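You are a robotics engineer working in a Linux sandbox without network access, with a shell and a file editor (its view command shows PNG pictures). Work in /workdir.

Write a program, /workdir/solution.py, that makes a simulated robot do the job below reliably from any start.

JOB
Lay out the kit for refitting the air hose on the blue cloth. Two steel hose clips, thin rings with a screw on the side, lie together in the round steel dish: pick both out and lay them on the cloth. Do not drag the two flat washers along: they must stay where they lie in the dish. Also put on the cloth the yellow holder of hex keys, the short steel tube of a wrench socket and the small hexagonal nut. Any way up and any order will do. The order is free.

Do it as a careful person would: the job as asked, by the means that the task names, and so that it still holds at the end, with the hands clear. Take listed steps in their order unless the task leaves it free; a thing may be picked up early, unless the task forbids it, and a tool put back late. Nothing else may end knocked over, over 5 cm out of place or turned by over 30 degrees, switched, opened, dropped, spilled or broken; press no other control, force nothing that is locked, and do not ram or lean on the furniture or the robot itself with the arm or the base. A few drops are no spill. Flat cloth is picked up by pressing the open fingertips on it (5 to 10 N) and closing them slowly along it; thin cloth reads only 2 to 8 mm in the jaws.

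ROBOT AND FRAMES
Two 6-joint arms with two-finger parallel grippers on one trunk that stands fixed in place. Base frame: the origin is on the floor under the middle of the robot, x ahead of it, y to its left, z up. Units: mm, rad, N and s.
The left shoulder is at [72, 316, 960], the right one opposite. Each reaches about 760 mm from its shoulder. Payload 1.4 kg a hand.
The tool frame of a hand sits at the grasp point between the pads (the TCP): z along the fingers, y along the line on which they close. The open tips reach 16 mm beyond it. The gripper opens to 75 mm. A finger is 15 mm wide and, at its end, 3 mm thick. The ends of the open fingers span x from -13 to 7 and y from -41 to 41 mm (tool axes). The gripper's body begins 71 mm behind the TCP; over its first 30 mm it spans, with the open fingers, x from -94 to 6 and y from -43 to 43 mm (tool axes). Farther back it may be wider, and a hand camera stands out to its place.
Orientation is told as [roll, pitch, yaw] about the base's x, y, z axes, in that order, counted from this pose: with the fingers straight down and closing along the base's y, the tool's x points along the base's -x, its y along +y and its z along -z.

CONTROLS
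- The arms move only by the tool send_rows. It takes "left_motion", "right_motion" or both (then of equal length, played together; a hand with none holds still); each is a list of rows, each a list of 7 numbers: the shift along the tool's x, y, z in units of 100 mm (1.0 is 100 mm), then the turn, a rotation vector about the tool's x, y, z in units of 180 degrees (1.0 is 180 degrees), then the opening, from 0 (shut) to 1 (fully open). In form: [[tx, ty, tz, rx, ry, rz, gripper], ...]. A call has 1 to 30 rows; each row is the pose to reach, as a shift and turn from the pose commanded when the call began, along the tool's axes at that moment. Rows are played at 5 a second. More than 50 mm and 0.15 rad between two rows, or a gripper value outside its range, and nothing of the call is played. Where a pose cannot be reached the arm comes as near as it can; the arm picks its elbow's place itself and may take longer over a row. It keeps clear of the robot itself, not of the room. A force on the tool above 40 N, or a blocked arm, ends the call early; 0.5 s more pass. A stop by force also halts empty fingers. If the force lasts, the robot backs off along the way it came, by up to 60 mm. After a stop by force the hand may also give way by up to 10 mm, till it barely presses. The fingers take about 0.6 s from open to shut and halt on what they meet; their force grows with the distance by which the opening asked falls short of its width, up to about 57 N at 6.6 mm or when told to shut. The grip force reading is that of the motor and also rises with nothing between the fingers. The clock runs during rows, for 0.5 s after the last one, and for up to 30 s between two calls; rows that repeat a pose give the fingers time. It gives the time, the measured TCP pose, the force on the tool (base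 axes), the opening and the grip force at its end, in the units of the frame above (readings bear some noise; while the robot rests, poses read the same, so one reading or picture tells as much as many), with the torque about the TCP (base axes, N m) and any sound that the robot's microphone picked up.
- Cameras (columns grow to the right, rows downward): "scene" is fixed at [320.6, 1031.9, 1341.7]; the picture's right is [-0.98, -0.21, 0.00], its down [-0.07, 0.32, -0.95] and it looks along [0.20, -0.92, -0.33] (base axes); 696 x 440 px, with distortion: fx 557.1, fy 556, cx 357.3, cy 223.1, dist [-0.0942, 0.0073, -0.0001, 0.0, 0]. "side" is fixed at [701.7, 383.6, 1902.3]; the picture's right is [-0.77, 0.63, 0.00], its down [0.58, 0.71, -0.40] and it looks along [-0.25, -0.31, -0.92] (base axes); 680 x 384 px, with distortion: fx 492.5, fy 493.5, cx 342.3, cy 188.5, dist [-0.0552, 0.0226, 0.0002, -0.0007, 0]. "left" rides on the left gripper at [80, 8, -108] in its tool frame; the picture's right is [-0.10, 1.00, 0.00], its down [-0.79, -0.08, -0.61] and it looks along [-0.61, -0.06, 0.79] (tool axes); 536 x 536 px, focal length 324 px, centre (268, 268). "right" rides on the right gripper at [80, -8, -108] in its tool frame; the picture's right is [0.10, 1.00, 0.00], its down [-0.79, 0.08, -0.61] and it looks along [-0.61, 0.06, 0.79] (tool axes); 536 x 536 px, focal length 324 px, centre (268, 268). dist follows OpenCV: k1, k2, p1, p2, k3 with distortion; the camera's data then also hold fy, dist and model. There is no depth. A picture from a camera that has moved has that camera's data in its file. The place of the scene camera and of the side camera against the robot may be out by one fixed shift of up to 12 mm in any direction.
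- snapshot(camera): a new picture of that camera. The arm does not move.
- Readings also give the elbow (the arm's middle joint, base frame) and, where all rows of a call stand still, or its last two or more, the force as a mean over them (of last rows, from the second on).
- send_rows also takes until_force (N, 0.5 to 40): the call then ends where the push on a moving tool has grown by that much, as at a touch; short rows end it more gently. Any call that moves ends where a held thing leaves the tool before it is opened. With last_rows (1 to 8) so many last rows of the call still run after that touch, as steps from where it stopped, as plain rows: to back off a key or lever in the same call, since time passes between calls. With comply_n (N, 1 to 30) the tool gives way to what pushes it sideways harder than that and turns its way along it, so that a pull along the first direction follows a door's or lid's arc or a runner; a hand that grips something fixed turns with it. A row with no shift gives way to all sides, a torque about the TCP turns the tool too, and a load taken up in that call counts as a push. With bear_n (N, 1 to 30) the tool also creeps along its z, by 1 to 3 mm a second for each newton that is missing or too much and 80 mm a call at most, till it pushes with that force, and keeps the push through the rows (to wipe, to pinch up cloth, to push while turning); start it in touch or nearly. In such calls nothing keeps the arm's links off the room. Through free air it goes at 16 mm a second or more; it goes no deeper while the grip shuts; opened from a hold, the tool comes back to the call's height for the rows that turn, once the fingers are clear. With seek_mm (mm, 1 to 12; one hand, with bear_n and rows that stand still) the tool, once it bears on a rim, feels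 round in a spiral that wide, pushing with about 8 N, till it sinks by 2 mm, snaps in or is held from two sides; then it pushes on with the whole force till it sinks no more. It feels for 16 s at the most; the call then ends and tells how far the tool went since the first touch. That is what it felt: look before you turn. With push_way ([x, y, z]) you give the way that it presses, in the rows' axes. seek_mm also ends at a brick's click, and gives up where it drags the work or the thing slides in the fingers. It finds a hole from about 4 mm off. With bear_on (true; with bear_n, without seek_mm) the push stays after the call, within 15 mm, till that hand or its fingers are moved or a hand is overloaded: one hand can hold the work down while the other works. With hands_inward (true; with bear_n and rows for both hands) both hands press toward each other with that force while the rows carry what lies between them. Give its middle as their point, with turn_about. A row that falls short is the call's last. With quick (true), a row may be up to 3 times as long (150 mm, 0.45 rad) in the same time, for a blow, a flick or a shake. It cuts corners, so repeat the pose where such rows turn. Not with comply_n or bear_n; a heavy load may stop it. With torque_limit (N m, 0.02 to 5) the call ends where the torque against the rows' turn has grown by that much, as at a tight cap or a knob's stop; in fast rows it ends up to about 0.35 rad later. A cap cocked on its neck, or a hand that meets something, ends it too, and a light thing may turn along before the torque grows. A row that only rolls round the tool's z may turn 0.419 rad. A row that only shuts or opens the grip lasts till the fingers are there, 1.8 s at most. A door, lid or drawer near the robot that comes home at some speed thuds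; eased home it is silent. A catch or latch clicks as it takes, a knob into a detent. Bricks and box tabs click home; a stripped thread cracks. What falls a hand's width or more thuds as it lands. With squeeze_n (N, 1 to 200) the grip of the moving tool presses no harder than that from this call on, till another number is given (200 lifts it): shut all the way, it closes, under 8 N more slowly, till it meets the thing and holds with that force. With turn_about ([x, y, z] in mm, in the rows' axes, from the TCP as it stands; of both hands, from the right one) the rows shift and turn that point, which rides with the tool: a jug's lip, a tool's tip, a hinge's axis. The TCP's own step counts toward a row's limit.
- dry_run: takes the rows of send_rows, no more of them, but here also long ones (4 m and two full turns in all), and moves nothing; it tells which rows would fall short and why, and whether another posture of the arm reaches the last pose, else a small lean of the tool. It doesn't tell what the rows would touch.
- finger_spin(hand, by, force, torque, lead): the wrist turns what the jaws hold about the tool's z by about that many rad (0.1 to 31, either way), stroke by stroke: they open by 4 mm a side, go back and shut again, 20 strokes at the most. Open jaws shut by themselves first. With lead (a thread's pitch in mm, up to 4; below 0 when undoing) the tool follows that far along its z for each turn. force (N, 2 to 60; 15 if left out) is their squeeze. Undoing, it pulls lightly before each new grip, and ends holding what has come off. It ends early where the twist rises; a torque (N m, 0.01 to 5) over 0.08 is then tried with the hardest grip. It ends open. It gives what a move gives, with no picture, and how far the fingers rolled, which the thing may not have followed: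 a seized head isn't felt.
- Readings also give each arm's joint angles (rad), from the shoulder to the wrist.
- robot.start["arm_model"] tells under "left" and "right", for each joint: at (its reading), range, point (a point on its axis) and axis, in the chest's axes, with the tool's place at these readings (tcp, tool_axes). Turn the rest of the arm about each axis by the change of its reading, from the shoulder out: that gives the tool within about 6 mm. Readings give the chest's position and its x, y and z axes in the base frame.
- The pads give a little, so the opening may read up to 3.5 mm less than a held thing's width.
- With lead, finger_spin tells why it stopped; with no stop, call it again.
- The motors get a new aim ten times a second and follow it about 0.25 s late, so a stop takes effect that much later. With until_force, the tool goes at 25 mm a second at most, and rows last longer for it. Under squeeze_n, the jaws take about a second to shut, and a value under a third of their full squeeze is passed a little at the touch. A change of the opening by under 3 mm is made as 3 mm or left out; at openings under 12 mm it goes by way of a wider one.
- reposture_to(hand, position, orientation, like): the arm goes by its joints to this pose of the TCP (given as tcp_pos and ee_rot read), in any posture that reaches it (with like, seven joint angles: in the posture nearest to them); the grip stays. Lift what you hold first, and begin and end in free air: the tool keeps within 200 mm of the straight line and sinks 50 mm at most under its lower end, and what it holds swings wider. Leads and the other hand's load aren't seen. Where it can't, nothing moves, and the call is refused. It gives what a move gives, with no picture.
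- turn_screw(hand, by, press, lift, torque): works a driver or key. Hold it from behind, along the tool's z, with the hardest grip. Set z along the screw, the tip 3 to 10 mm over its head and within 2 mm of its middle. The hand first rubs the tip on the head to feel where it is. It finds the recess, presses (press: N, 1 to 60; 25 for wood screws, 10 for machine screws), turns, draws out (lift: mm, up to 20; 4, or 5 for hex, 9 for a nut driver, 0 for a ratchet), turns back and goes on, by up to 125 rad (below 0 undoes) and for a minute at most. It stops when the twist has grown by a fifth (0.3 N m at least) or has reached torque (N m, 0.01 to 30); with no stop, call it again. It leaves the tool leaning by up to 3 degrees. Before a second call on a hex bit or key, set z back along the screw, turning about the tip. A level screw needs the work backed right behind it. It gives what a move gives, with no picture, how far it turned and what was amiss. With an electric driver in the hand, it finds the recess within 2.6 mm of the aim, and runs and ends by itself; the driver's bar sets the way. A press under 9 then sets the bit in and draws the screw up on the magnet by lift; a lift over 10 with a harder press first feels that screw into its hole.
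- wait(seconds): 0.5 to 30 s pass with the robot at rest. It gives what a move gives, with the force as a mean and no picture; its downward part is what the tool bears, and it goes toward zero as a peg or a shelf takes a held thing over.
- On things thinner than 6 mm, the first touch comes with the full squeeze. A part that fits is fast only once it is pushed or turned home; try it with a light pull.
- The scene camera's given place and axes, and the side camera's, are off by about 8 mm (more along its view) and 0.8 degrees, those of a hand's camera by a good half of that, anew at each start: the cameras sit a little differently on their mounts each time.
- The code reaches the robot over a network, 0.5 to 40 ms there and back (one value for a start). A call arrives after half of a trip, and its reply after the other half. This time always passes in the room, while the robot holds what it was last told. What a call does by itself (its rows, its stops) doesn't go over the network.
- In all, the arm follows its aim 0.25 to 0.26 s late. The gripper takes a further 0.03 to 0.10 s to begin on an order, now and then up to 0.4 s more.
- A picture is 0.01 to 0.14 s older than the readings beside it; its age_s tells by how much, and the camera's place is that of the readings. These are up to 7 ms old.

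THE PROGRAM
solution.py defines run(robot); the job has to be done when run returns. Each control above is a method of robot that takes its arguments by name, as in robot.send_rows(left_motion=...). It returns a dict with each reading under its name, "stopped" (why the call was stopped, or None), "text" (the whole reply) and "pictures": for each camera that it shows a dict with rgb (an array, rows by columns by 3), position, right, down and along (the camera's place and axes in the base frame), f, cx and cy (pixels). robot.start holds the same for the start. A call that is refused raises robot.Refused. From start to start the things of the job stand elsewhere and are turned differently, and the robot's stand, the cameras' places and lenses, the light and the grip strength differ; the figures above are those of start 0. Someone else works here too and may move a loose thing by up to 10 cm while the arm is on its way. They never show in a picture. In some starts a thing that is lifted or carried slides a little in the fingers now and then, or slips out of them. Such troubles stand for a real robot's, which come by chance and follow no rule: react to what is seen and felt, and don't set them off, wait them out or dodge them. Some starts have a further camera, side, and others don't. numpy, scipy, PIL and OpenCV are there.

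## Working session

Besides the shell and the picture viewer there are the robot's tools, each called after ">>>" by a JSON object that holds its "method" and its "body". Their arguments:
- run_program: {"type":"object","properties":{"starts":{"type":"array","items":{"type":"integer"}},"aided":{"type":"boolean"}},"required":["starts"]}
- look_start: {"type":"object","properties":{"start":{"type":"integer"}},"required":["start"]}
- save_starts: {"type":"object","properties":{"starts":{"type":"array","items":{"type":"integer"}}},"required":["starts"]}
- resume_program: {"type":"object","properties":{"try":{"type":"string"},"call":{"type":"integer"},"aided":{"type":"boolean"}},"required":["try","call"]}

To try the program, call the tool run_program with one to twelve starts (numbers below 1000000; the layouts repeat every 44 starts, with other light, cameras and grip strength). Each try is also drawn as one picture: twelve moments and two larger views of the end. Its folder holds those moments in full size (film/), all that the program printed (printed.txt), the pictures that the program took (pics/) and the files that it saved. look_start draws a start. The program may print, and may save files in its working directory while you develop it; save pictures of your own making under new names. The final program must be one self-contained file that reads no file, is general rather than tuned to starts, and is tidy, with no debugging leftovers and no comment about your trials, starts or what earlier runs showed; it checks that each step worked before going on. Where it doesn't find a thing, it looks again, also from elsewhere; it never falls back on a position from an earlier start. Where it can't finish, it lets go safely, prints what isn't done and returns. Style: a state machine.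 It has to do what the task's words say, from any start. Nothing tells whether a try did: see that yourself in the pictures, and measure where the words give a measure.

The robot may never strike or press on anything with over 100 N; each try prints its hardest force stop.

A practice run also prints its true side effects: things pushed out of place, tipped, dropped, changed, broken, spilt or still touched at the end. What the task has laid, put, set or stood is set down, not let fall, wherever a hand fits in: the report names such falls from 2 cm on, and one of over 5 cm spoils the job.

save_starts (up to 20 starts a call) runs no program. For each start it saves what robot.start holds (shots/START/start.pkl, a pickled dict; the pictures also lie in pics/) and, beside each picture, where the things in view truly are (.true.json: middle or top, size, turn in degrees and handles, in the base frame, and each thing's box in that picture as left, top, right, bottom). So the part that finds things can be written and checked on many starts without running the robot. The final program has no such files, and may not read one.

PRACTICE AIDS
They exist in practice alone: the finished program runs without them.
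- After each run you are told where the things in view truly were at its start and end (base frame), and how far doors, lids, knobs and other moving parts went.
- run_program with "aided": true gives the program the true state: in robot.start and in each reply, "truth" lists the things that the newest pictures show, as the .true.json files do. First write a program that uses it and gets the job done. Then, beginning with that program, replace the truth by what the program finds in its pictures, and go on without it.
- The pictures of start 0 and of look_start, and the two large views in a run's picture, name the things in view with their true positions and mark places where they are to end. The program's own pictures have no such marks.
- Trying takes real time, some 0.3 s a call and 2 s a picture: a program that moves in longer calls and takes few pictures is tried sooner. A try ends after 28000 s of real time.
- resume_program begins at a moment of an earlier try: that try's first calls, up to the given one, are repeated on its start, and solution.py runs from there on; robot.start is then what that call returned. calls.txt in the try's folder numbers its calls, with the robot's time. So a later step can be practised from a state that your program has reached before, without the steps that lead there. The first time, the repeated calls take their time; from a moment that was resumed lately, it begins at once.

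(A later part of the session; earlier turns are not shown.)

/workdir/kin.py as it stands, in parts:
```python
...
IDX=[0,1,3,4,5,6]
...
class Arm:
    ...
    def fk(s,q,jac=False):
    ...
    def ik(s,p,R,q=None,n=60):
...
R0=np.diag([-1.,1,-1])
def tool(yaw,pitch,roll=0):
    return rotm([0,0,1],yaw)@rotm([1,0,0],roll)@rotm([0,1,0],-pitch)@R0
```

```bash
cd /workdir; ls runs/004_start1 runs/004_start1/pics | head -70; head -c 1500 runs/004_start1/calls.txt; python3 -c "
import pickle,cv2,numpy as np
L=pickle.load(open('runs/004_start1/log.pkl','rb'))
ims=[l['pictures']['right']['rgb'][...,::-1] for l in L if l['tag'] in('v','g') and 'right' in l.get('pictures',{})]
print(len(ims))
ims=ims[:12]
cv2.imwrite('mine/m0.png',np.vstack([np.hstack(ims[i*4:i*4+4]) for i in range(3)]))
"
```

```text
runs/004_start1:
calls.txt
film
film.png
log.pkl
pics
printed.txt
solution.py

runs/004_start1/pics:
000_left.json
000_left.png
000_right.json
000_right.png
000_scene.json
000_scene.png
000_side.json
000_side.png
002_right.json
002_right.png
005_right.json
005_right.png
009_right.json
009_right.png
012_right.json
012_right.png
015_right.json
015_right.png
018_right.json
018_right.png
022_right.json
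022_right.png
025_right.json
025_right.png
028_right.json
028_right.png
032_right.json
032_right.png
035_right.json
035_right.png
038_right.json
038_right.png
042_right.json
042_right.png
044_right.json
044_right.png
046_right.json
046_right.png
048_right.json
048_right.png
049_scene.json
049_scene.png
050_side.json
050_side.png
1 1.4 s send_rows
2 1.4 s snapshot
3 2.5 s send_rows
4 3.2 s send_rows
5 3.2 s snapshot
6 4.4 s send_rows
7 5.2 s send_rows
8 5.2 s snapshot
9 6.2 s send_rows
10 7.0 s send_rows
11 7.0 s snapshot
12 7.9 s send_rows
13 8.6 s send_rows
14 8.7 s snapshot
15 9.4 s send_rows
16 10.1 s send_rows
17 10.1 s snapshot
18 10.8 s send_rows
19 11.6 s send_rows
20 11.6 s snapshot
21 13.2 s send_rows
22 13.9 s send_rows
23 14.0 s snapshot
24 14.9 s send_rows
25 15.6 s send_rows
26 15.6 s snapshot
27 16.6 s send_rows
28 17.4 s send_rows
29 17.4 s snapshot
30 18.7 s send_rows
31 19.4 s send_rows
32 19.5 s snapshot
33 20.6 s send_rows
34 21.3 s send_rows
35 21.3 s snapshot
36 23.7 s send_rows
37 24.4 s send_rows
38 24.4 s snapshot
39 25.7 s send_rows
40 25.8 s snapshot
41 27.1 s send_rows
42 27.1 s snapshot
43 28.4 s send_rows
44 28.4 s snapshot
45 28.5 s snapshot
46 28.5 s snapshot
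15
```

View /workdir/mine/m0.png

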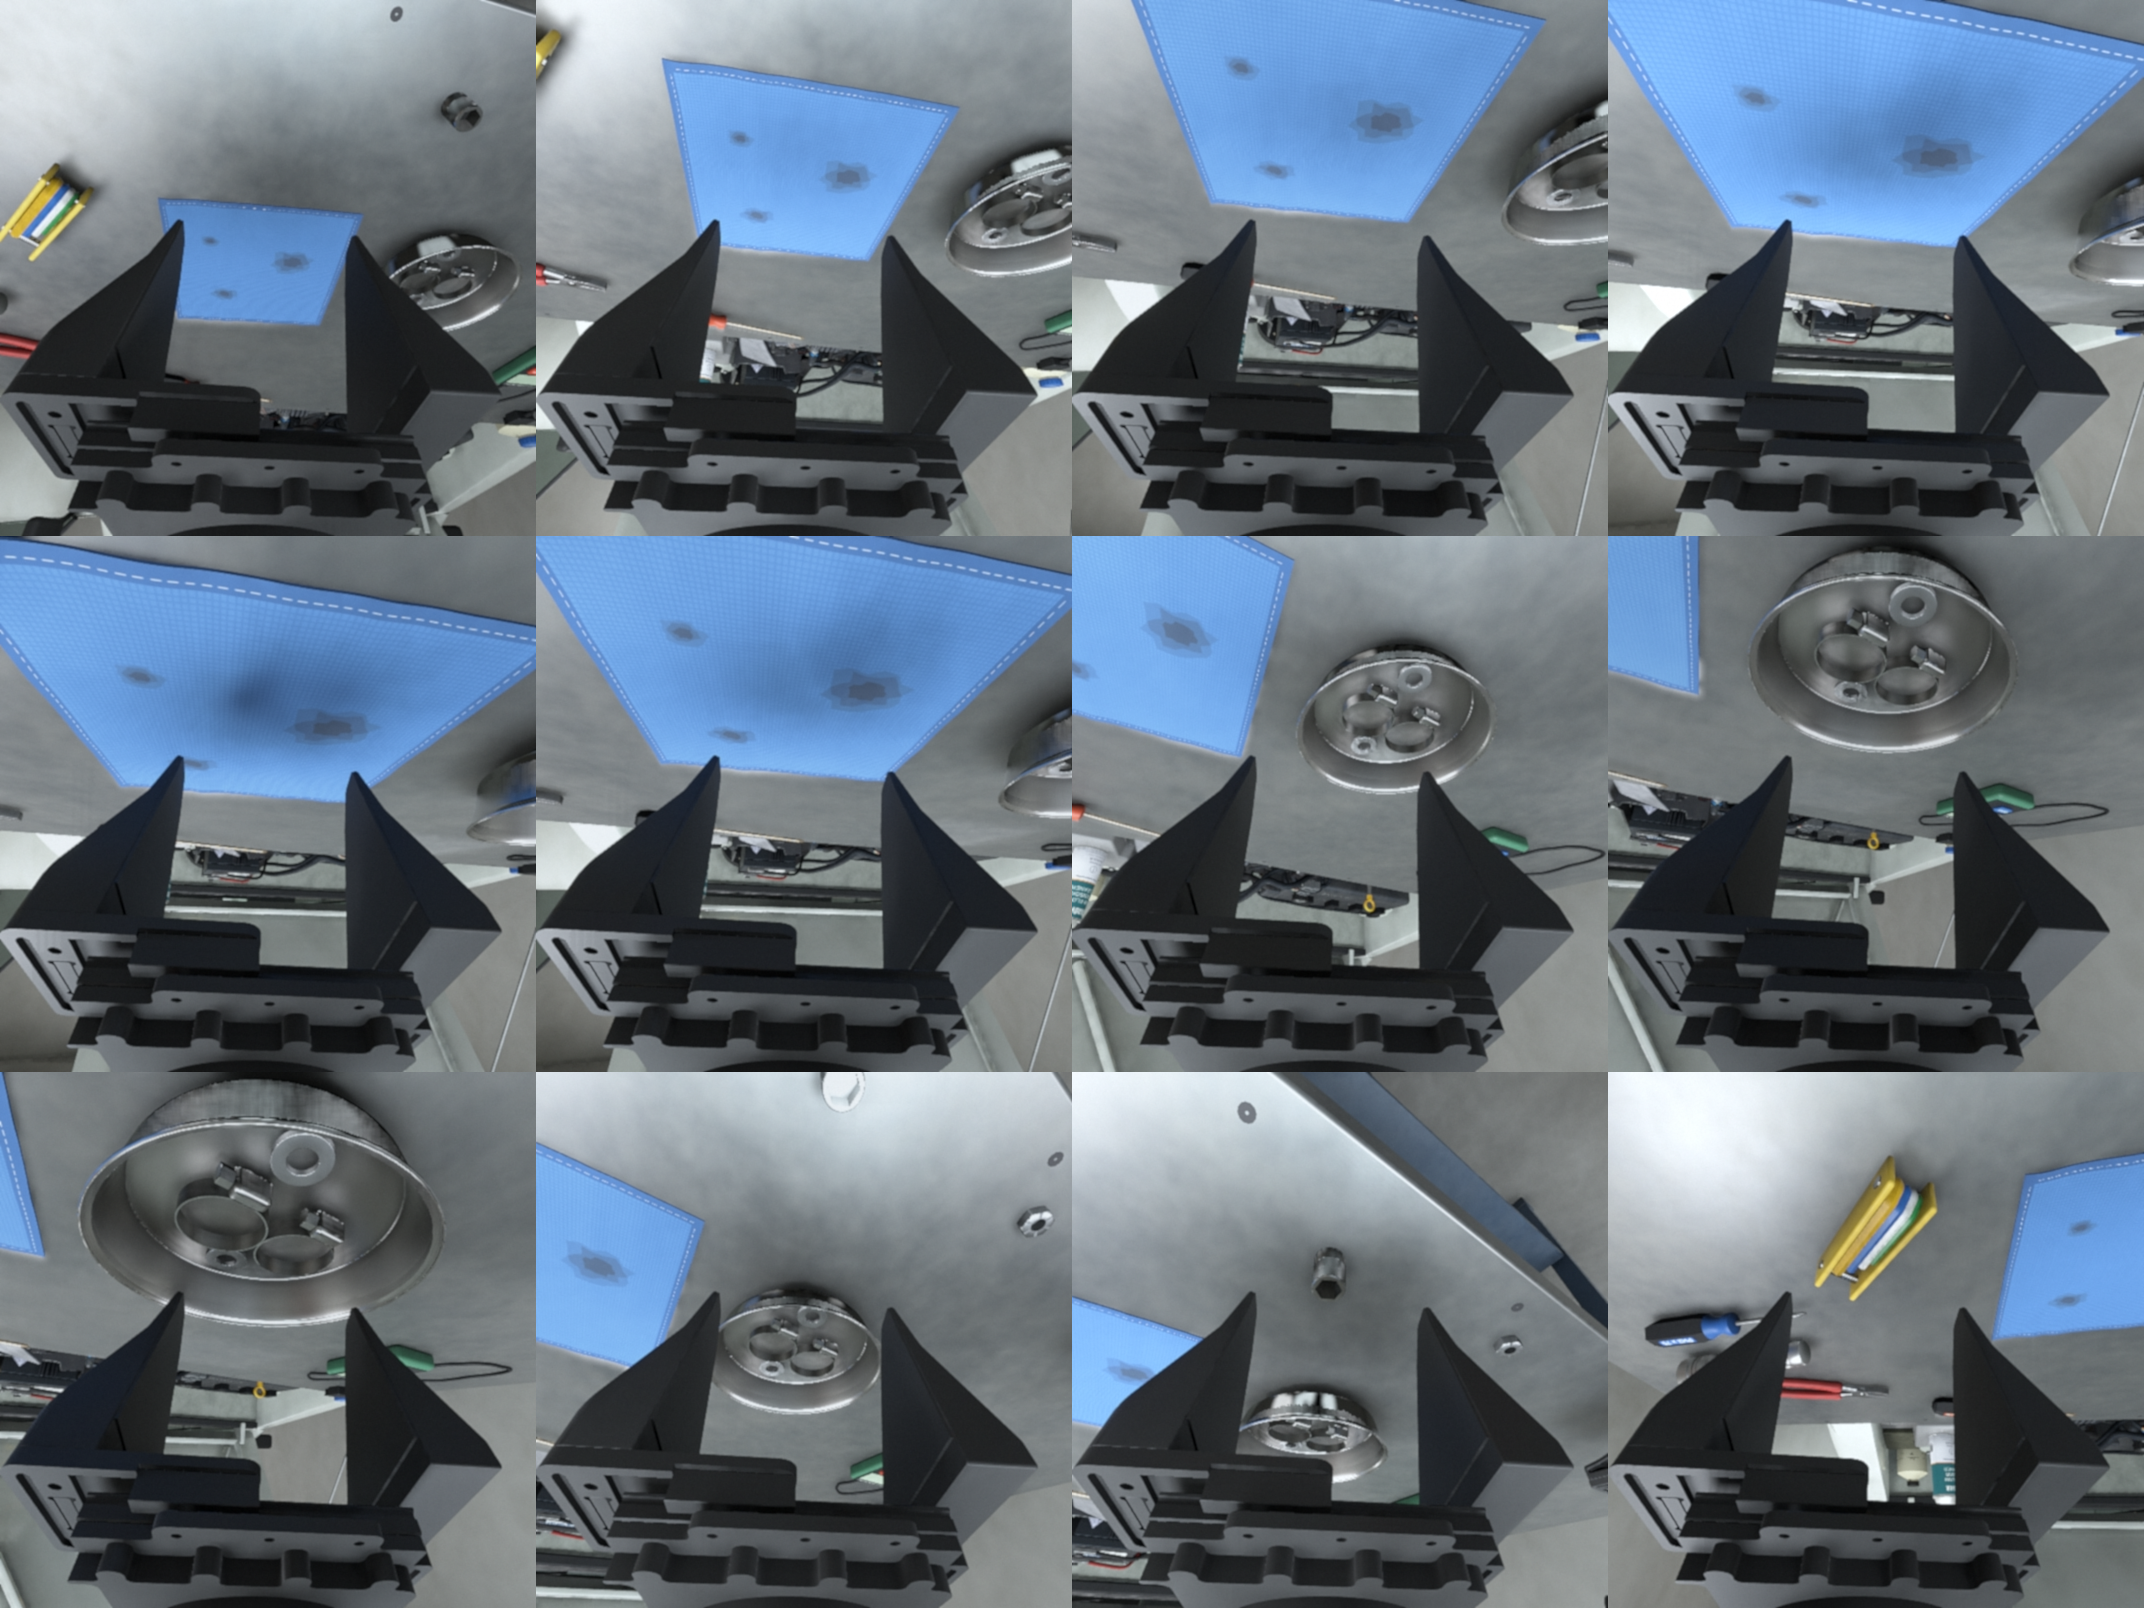

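```bash
cd /workdir; which gcc cc g++ clang; python3 -c "
import pickle,cv2,numpy as np
L=pickle.load(open('runs/004_start1/log.pkl','rb'))
V=[l for l in L if l['tag'] in('v','g') and 'right' in l.get('pictures',{})]
for t in V[8]['truth']: print(t)
print({k:v for k,v in V[8]['pictures']['right'].items() if k!='rgb'})
a=cv2.resize(V[8]['pictures']['right']['rgb'][0:270,70:460,::-1],None,fx=3,fy=3,interpolation=cv2.INTER_CUBIC)[::-1,::-1]
b=cv2.resize(V[14]['pictures']['right']['rgb'][200:470,70:460,::-1],None,fx=2,fy=2,interpolation=cv2.INTER_CUBIC)
c=cv2.resize(cv2.imread('runs/004_start1/pics/049_scene.png')[100:370,0:195],None,fx=2,fy=2)
cv2.imwrite('mine/m0.png',np.vstack([a,np.hstack([b,c])]))
"; python3 -c "import numpy; numpy.show_config()" | grep -i -E "name|version" | head; lscpu | grep -E "Model name|Flags" | cut -c1-1500
```

```text
{'name': 'hose clip', 'centre': [550.0, -20.0, 900.0], 'size': [42.0, 49.0, 12.0], 'yaw': -90.0, 'tilt': 0, 'foot_top_z': [894.0, 906.0]}
{'name': 'shop cloth', 'centre': [600.0, -200.0, 881.0], 'corners': [[710.0, -289.0, 883.0], [689.0, -90.0, 881.0], [491.0, -112.0, 881.0], [513.0, -309.0, 881.0]], 'top_z': 883.0, 'own_corners': [[491.0, -112.0, 881.0], [513.0, -309.0, 881.0], [710.0, -289.0, 883.0], [689.0, -90.0, 881.0]], 'lies_open': 1.0}
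{'name': 'hose clip', 'centre': [550.0, 22.0, 900.0], 'size': [42.0, 49.0, 12.0], 'yaw': -90.0, 'tilt': 0, 'foot_top_z': [894.0, 906.0]}
{'name': 'nut', 'centre': [366.0, 63.0, 884.0], 'size': [19.0, 16.0, 8.0], 'yaw': 21.0, 'tilt': 0, 'foot_top_z': [880.0, 888.0]}
{'name': 'socket', 'centre': [381.0, -88.0, 894.0], 'size': [19.0, 18.0, 28.0], 'yaw': 60.0, 'tilt': 0, 'foot_top_z': [880.0, 908.0]}
{'name': 'hex key set', 'centre': [545.0, -411.0, 894.0], 'size': [105.0, 36.0, 28.0], 'yaw': -38.0, 'tilt': 0, 'foot_top_z': [880.0, 908.0]}
{'name': 'washer', 'centre': [590.0, 0.0, 895.0], 'size': [24.0, 24.0, 3.0], 'yaw': -90.0, 'tilt': 0, 'foot_top_z': [894.0, 897.0]}
{'name': 'washer', 'centre': [510.0, -10.0, 895.0], 'size': [24.0, 24.0, 3.0], 'yaw': -90.0, 'tilt': 0, 'foot_top_z': [894.0, 897.0]}
{'name': 'steel parts dish', 'centre': [550.0, 0.0, 901.0], 'size': [150.0, 146.0, 42.0], 'yaw': -90.0, 'tilt': 0, 'foot_top_z': [880.0, 922.0]}
{'name': 'data key', 'centre': [681.0, 300.0, 907.0], 'handles': [[681.0, 300.0, 909.0]], 'moves': 'slides', 'axis': [0.0, 0.0, -1.0], 'now': -0.0, 'shut_open': [0.0, 2.0]}
{'name': 'fault code reader', 'centre': [723.0, 300.0, 891.0], 'size': [80.0, 140.0, 23.0], 'yaw': -90.0, 'tilt': 0, 'foot_top_z': [880.0, 903.0]}
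{'position': array([438.1, -69.4, 993.8]), 'right': array([-0.5712,  0.819 , -0.0543]), 'down': array([0.2113, 0.2107, 0.9544]), 'along': array([ 0.7932,  0.5337, -0.2934]), 'f': 323.5, 'cx': 268.0, 'cy': 268.0, 'age_s': 0.034}
      "name": "gcc",
      "version": "14.2.1",
      "name": "cython",
      "version": "3.2.1",
      "name": "gcc",
      "version": "14.2.1",
      "name": "scipy-openblas",
      "version": "0.3.30",
      "name": "scipy-openblas",
      "version": "0.3.30",which: no gcc in (/usr/local/sbin:/usr/local/bin:/usr/sbin:/usr/bin:/sbin:/bin)
which: no cc in (/usr/local/sbin:/usr/local/bin:/usr/sbin:/usr/bin:/sbin:/bin)
which: no g++ in (/usr/local/sbin:/usr/local/bin:/usr/sbin:/usr/bin:/sbin:/bin)
which: no clang in (/usr/local/sbin:/usr/local/bin:/usr/sbin:/usr/bin:/sbin:/bin)
numpy/__config__.py:155: UserWarning: Install `pyyaml` for better output
  warnings.warn("Install `pyyaml` for better output", stacklevel=1)
bash: lscpu: command not found
```

View /workdir/mine/m0.png

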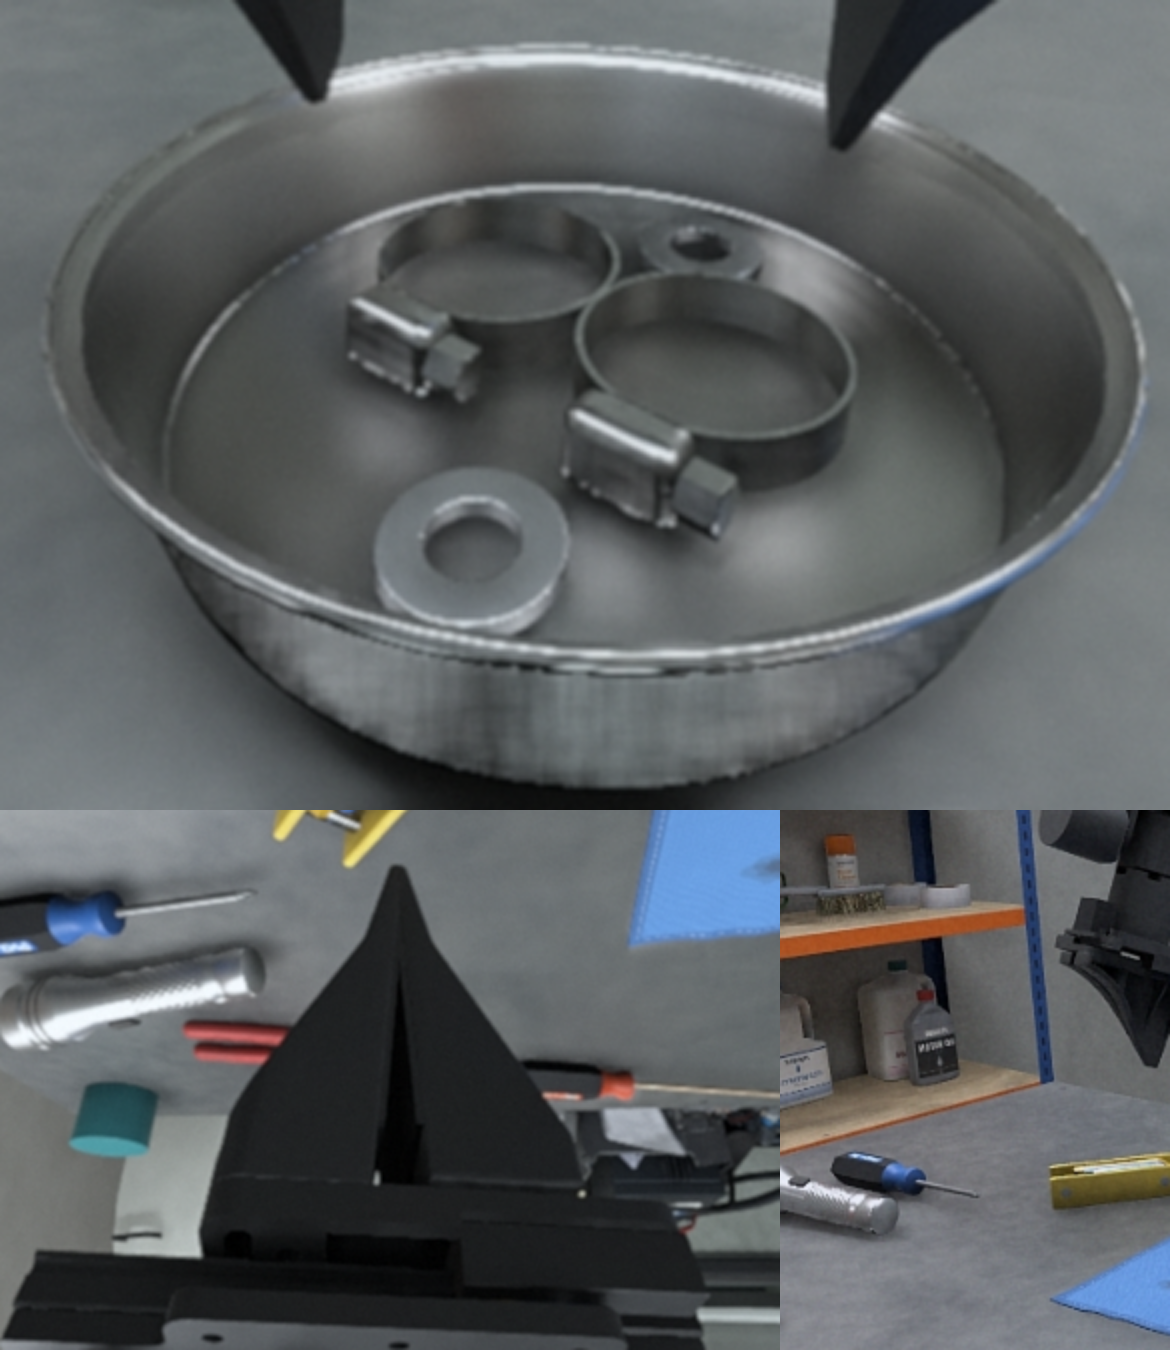

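```bash
cd /workdir; cat > ana1.py <<'E'
import pickle,cv2,numpy as np,sys
from kin import *
from scipy.optimize import least_squares
np.set_printoptions(precision=1,suppress=True,linewidth=160)
def fit(l,h,C):
    P=l['pictures'][h]; rgb=P['rgb'].astype(float)
    Rc=np.array([P['right'],P['down'],P['along']]).T; pos=P['position']
    tcp=np.array(l[h+'_tcp_pos'])
    b=(rgb[...,2]-rgb[...,0])/(rgb.sum(2)+30)
    m=((b>0.13)&(rgb[...,2]>90)).astype(np.uint8)
    m=cv2.morphologyEx(m,cv2.MORPH_OPEN,np.ones((3,3)))
    cs,_=cv2.findContours(m,cv2.RETR_EXTERNAL,cv2.CHAIN_APPROX_NONE)
    if not cs: return
    c=max(cs,key=cv2.contourArea)[:,0,:]
    dark=cv2.dilate((rgb.max(2)<60).astype(np.uint8),np.ones((9,9)))
    c=c[(c.min(1)>2)&(c.max(1)<533)]; c=c[dark[c[:,1],c[:,0]]==0]
    if len(c)<200: return
    def res(x):
        Rr=Rot.from_rotvec(x[3:]).as_matrix()
        p=tcp+x[:3]+Rr@(pos-tcp); R=Rr@Rc
        X=(C-p)@R
        rays=np.c_[(c+0.5-268)/P['f'],np.ones(len(c))]
        N=np.cross(X,np.roll(X,-1,0)); N/=np.linalg.norm(N[:,:2],axis=1)[:,None]
        d=rays@N.T*P['f']
        k=np.abs(d).argmin(1)
        res.k=k
        return np.r_[d[np.arange(len(c)),k]*0.2,x[:3]/8,x[3:]/0.1]
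    r=least_squares(res,np.zeros(6),loss='soft_l1',x_scale=[1,1,1,.01,.01,.01])
    x=r.x; res(x)
    Rt=Rot.from_euler('xyz',l[h+'_ee_rot']).as_matrix()@R0
    return tcp,x[:3],np.degrees(x[3:]),np.degrees(Rt.T@x[3:]),np.bincount(res.k,minlength=4),np.std(r.fun[:-6]*5)
if __name__=='__main__':
  for f in sys.argv[1:]:
    L=pickle.load(open(f+'/log.pkl','rb'))
    print(f)
    for l in L[1:]:
        for h in('left','right'):
            if h in l.get('pictures',{}):
                cl=[t for t in l['truth'] if t['name']=='shop cloth']
                if not cl: continue
                r=fit(l,h,np.array(cl[0]['corners']))
                if r: print(h,l['tag'],*r[:5],'%.1f'%r[5],np.array(l[h+'_joint angles'])[IDX])
E
python3 ana1.py runs/004_start1
```

```text
runs/004_start1
right s [ 299.6 -245.9 1011.8] [1.1 2.  0.7] [ 1.  -1.1 -1.1] [-1.  -1.1  1.1] [ 82   0 147  42] 0.4 [0.2 0.1 1.6 1.4 1.6 0.2]
right v [ 413.9 -226.2 1041.3] [-1.6  1.4  5.3] [ 0.5 -0.5 -1.4] [-0.3 -0.6  1.4] [142  71 201  46] 2.8 [0.2 0.4 1.  1.5 1.6 0.1]
right v [ 501.3 -220.  1020.5] [-1.8  4.   2.6] [ 0.4 -0.7 -0.7] [-0.  -0.8  0.8] [162 151 294 173] 1.1 [0.2 0.6 0.9 1.3 1.6 0. ]
right v [ 539.7 -198.7  999.6] [-1.2  0.6  2.2] [ 0.6 -0.5 -0.4] [-0.2 -0.6  0.6] [197 202  74 199] 0.5 [0.2 0.6 1.1 1.  1.6 0. ]
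right v [ 559.3 -200.1  948. ] [-0.7  4.1  1.8] [ 0.  -0.5 -0.1] [ 0.1 -0.5  0.1] [221 182 190 188] 1.4 [0.2 0.5 1.3 0.7 1.6 0. ]
right v [ 559.3 -200.4  925.1] [-0.4  2.   2.6] [ 0.6 -0.8 -0.2] [-0.3 -0.9  0.4] [220 170 515 141] 2.5 [0.2 0.5 1.4 0.6 1.6 0. ]
right v [ 559.8 -200.2  948.7] [-0.6  2.4  2.2] [ 0.4 -0.5 -0.1] [-0.2 -0.5  0.2] [203 175 169 188] 0.6 [0.2 0.5 1.3 0.7 1.6 0. ]
right v [ 499.3  -73.1 1017.8] [-1.3 -1.3  0.1] [ 1.  -0.4 -0.3] [-0.6 -0.8  0.6] [166 195  42   0] 0.4 [0.5 0.9 0.3 1.5 1.6 0. ]
right v [520.9 -19.7 995.6] [ 0.2 -1.6  0.3] [ 0.5  0.3 -0.1] [-0.4  0.   0.4] [ 87 157   0   0] 1.2 [0.6 0.7 0.9 0.9 1.6 0. ]
right v [544.9   1.3 952. ] [ 0.4 -2.9  1.2] [ 0.9  0.5 -0.1] [-0.8 -0.   0.7] [ 41 180   0   0] 0.4 [0.6 0.9 0.8 0.9 1.6 0. ]
right v [446.9 -64.9 988.9] [-1.6  1.5 -0.5] [ 0.4 -0.2 -0.3] [-0.2 -0.3  0.3] [ 87 112 165   0] 0.4 [0.5 0.8 0.6 1.5 1.6 0. ]
right v [ 500.2 -400.3 1000.6] [ 1.2  2.6 -1.2] [ 0.9 -1.7 -0.7] [-0.9 -1.5  1.1] [146   0 115 162] 0.6 [-0.2  0.6  1.   1.2  1.6 -0. ]
right g [ 500.4 -400.2 1000.5] [ 1.2  2.5 -1.3] [ 1.  -1.7 -0.8] [-0.9 -1.5  1.1] [148   0 115 164] 0.6 [-0.2  0.6  1.   1.2  1.6 -0. ]
right g [ 500.3 -400.3 1000.5] [ 1.2  2.6 -1.2] [ 0.9 -1.7 -0.7] [-0.9 -1.5  1.1] [148   0 115 164] 0.6 [-0.2  0.6  1.   1.2  1.6 -0. ]
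right g [ 500.4 -400.  1000.5] [ 1.2  2.3 -1.3] [ 0.9 -1.7 -0.8] [-0.9 -1.6  1.2] [148   0 115 164] 0.6 [-0.2  0.6  1.   1.2  1.6 -0. ]
```

```bash
cd /workdir; cat > exp_base.py <<'E'
import pickle, time
class Drv:
    def __init__(s,robot):
        s.r=robot; s.last=robot.start; s.log=[]; s.arm={k:Arm(robot.start,k) for k in('left','right')}
        s.cmd={h:s.pose(h) for h in s.arm}; s.qc={h:s.q(h) for h in s.arm}
        s.note(robot.start,'start')
    def note(s,rep,tag):
        s.last=rep
        d={k:v for k,v in rep.items() if k!='text'}
        d['tag']=tag; d['cmd']=dict(s.cmd); d['qc']=dict(s.qc); s.log.append(d)
    def q(s,h): return np.array(s.last[h+'_joint angles'])[IDX]
    def pose(s,h):
        r,p,y=s.last[h+'_ee_rot']
        return np.array(s.last[h+'_tcp_pos']), Rot.from_euler('xyz',[r,p,y]).as_matrix()@R0
    def goq(s,h,q,g=1.0,step=40,astep=0.12,hold=0,tag='',**kw):
        a=s.arm[h]; q0=s.qc[h]; p0,Rc=s.cmd[h]
        P=[a.fk(q0+(q-q0)*t) for t in np.linspace(0,1,9)]
        L=max(np.linalg.norm(P[i+1][0]-P[i][0]) for i in range(8))*8
        A=max(Rot.from_matrix(P[i][1].T@P[i+1][1]).magnitude() for i in range(8))*8
        n=int(max(1,np.ceil(L/step),np.ceil(A/astep)))
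        rows=[]
        for k in range(1,n+1):
            p,R=a.fk(q0+(q-q0)*k/n)
            rows.append(list(Rc.T@(p-p0)/100)+list(Rot.from_matrix(Rc.T@R).as_rotvec()/np.pi)+[g])
        rows+=[rows[-1]]*hold
        rep=s.r.send_rows(**{h+'_motion':rows},**kw); s.cmd[h]=(p,R); s.qc[h]=q.copy(); s.note(rep,tag)
        p1,R1=s.pose(h)
        print(tag,h,'n',n,'err',np.round(p1-p,1),np.round(np.degrees(s.q(h)-q),2),'F',rep[h+'_contact_force'],'w',rep[h+'_grip_width'],rep['stopped'])
        return rep
    def go(s,h,p,R,**kw):
        q,e=s.arm[h].ik(np.array(p,float),R,s.qc[h])
        if e>1 or q[2]<0.45 or abs(q[3])>1.45: return None
        return s.goq(h,q,**kw)
    def snap(s,c,tag=''):
        rep=s.r.snapshot(camera=c); d=dict(s.last); d.update(rep); s.note(d,tag); return rep
    def save(s):
        pickle.dump(s.log,open('log.pkl','wb'))
E
cat > exp2.py <<'E'
def run(robot):
    D=Drv(robot); rad=np.radians
    T={t['name']:t for t in robot.start['truth']}
    C=np.array(T['shop cloth']['centre']); rng=np.random.default_rng(int(abs(T['nut']['centre'][0])) if 'nut' in T else 0)
    try:
        for h in('left','right'):
            p,R=D.pose(h); D.go(h,p+[0,0,120],R,tag='up')
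        for h,sy in(('right',-300),('left',300)):
            home=D.qc[h].copy(); n=0
            for it in range(400):
                az=np.arctan2(C[1]-sy,C[0]-60); yaw=az+rng.uniform(-0.7,0.7); pit=rad(rng.uniform(0,38)); z=rng.uniform(975,1100)
                R=tool(yaw,pit,rng.uniform(-0.15,0.15))
                d=R@np.array([-0.61+0.25,0,0.79+0.19]); cam=R@np.array([80,0,-108.])
                t=(z+cam[2]-880)/-d[2]
                if t<0 or t*np.linalg.norm(d)>400: continue
                p=C+np.r_[rng.uniform(-30,30,2),0]-d*t-cam; p[2]=z
                if p[0]<280 or p[1]*np.sign(sy)<-180: continue
                if D.go(h,p,R,tag='v') is None: continue
                D.snap(h,'v'); n+=1
                if n%4==0:
                    for dz in(-3,-6,-9,-12,-9,-6,-3,0): D.go(h,p+[0,0,dz],R,tag='small')
                    D.snap(h,'v')
                if n>=8: break
            D.goq(h,home,tag='home')
    finally:
        D.save()
E
cat kin.py exp_base.py exp2.py > solution.py
```

```text
(no output)
```

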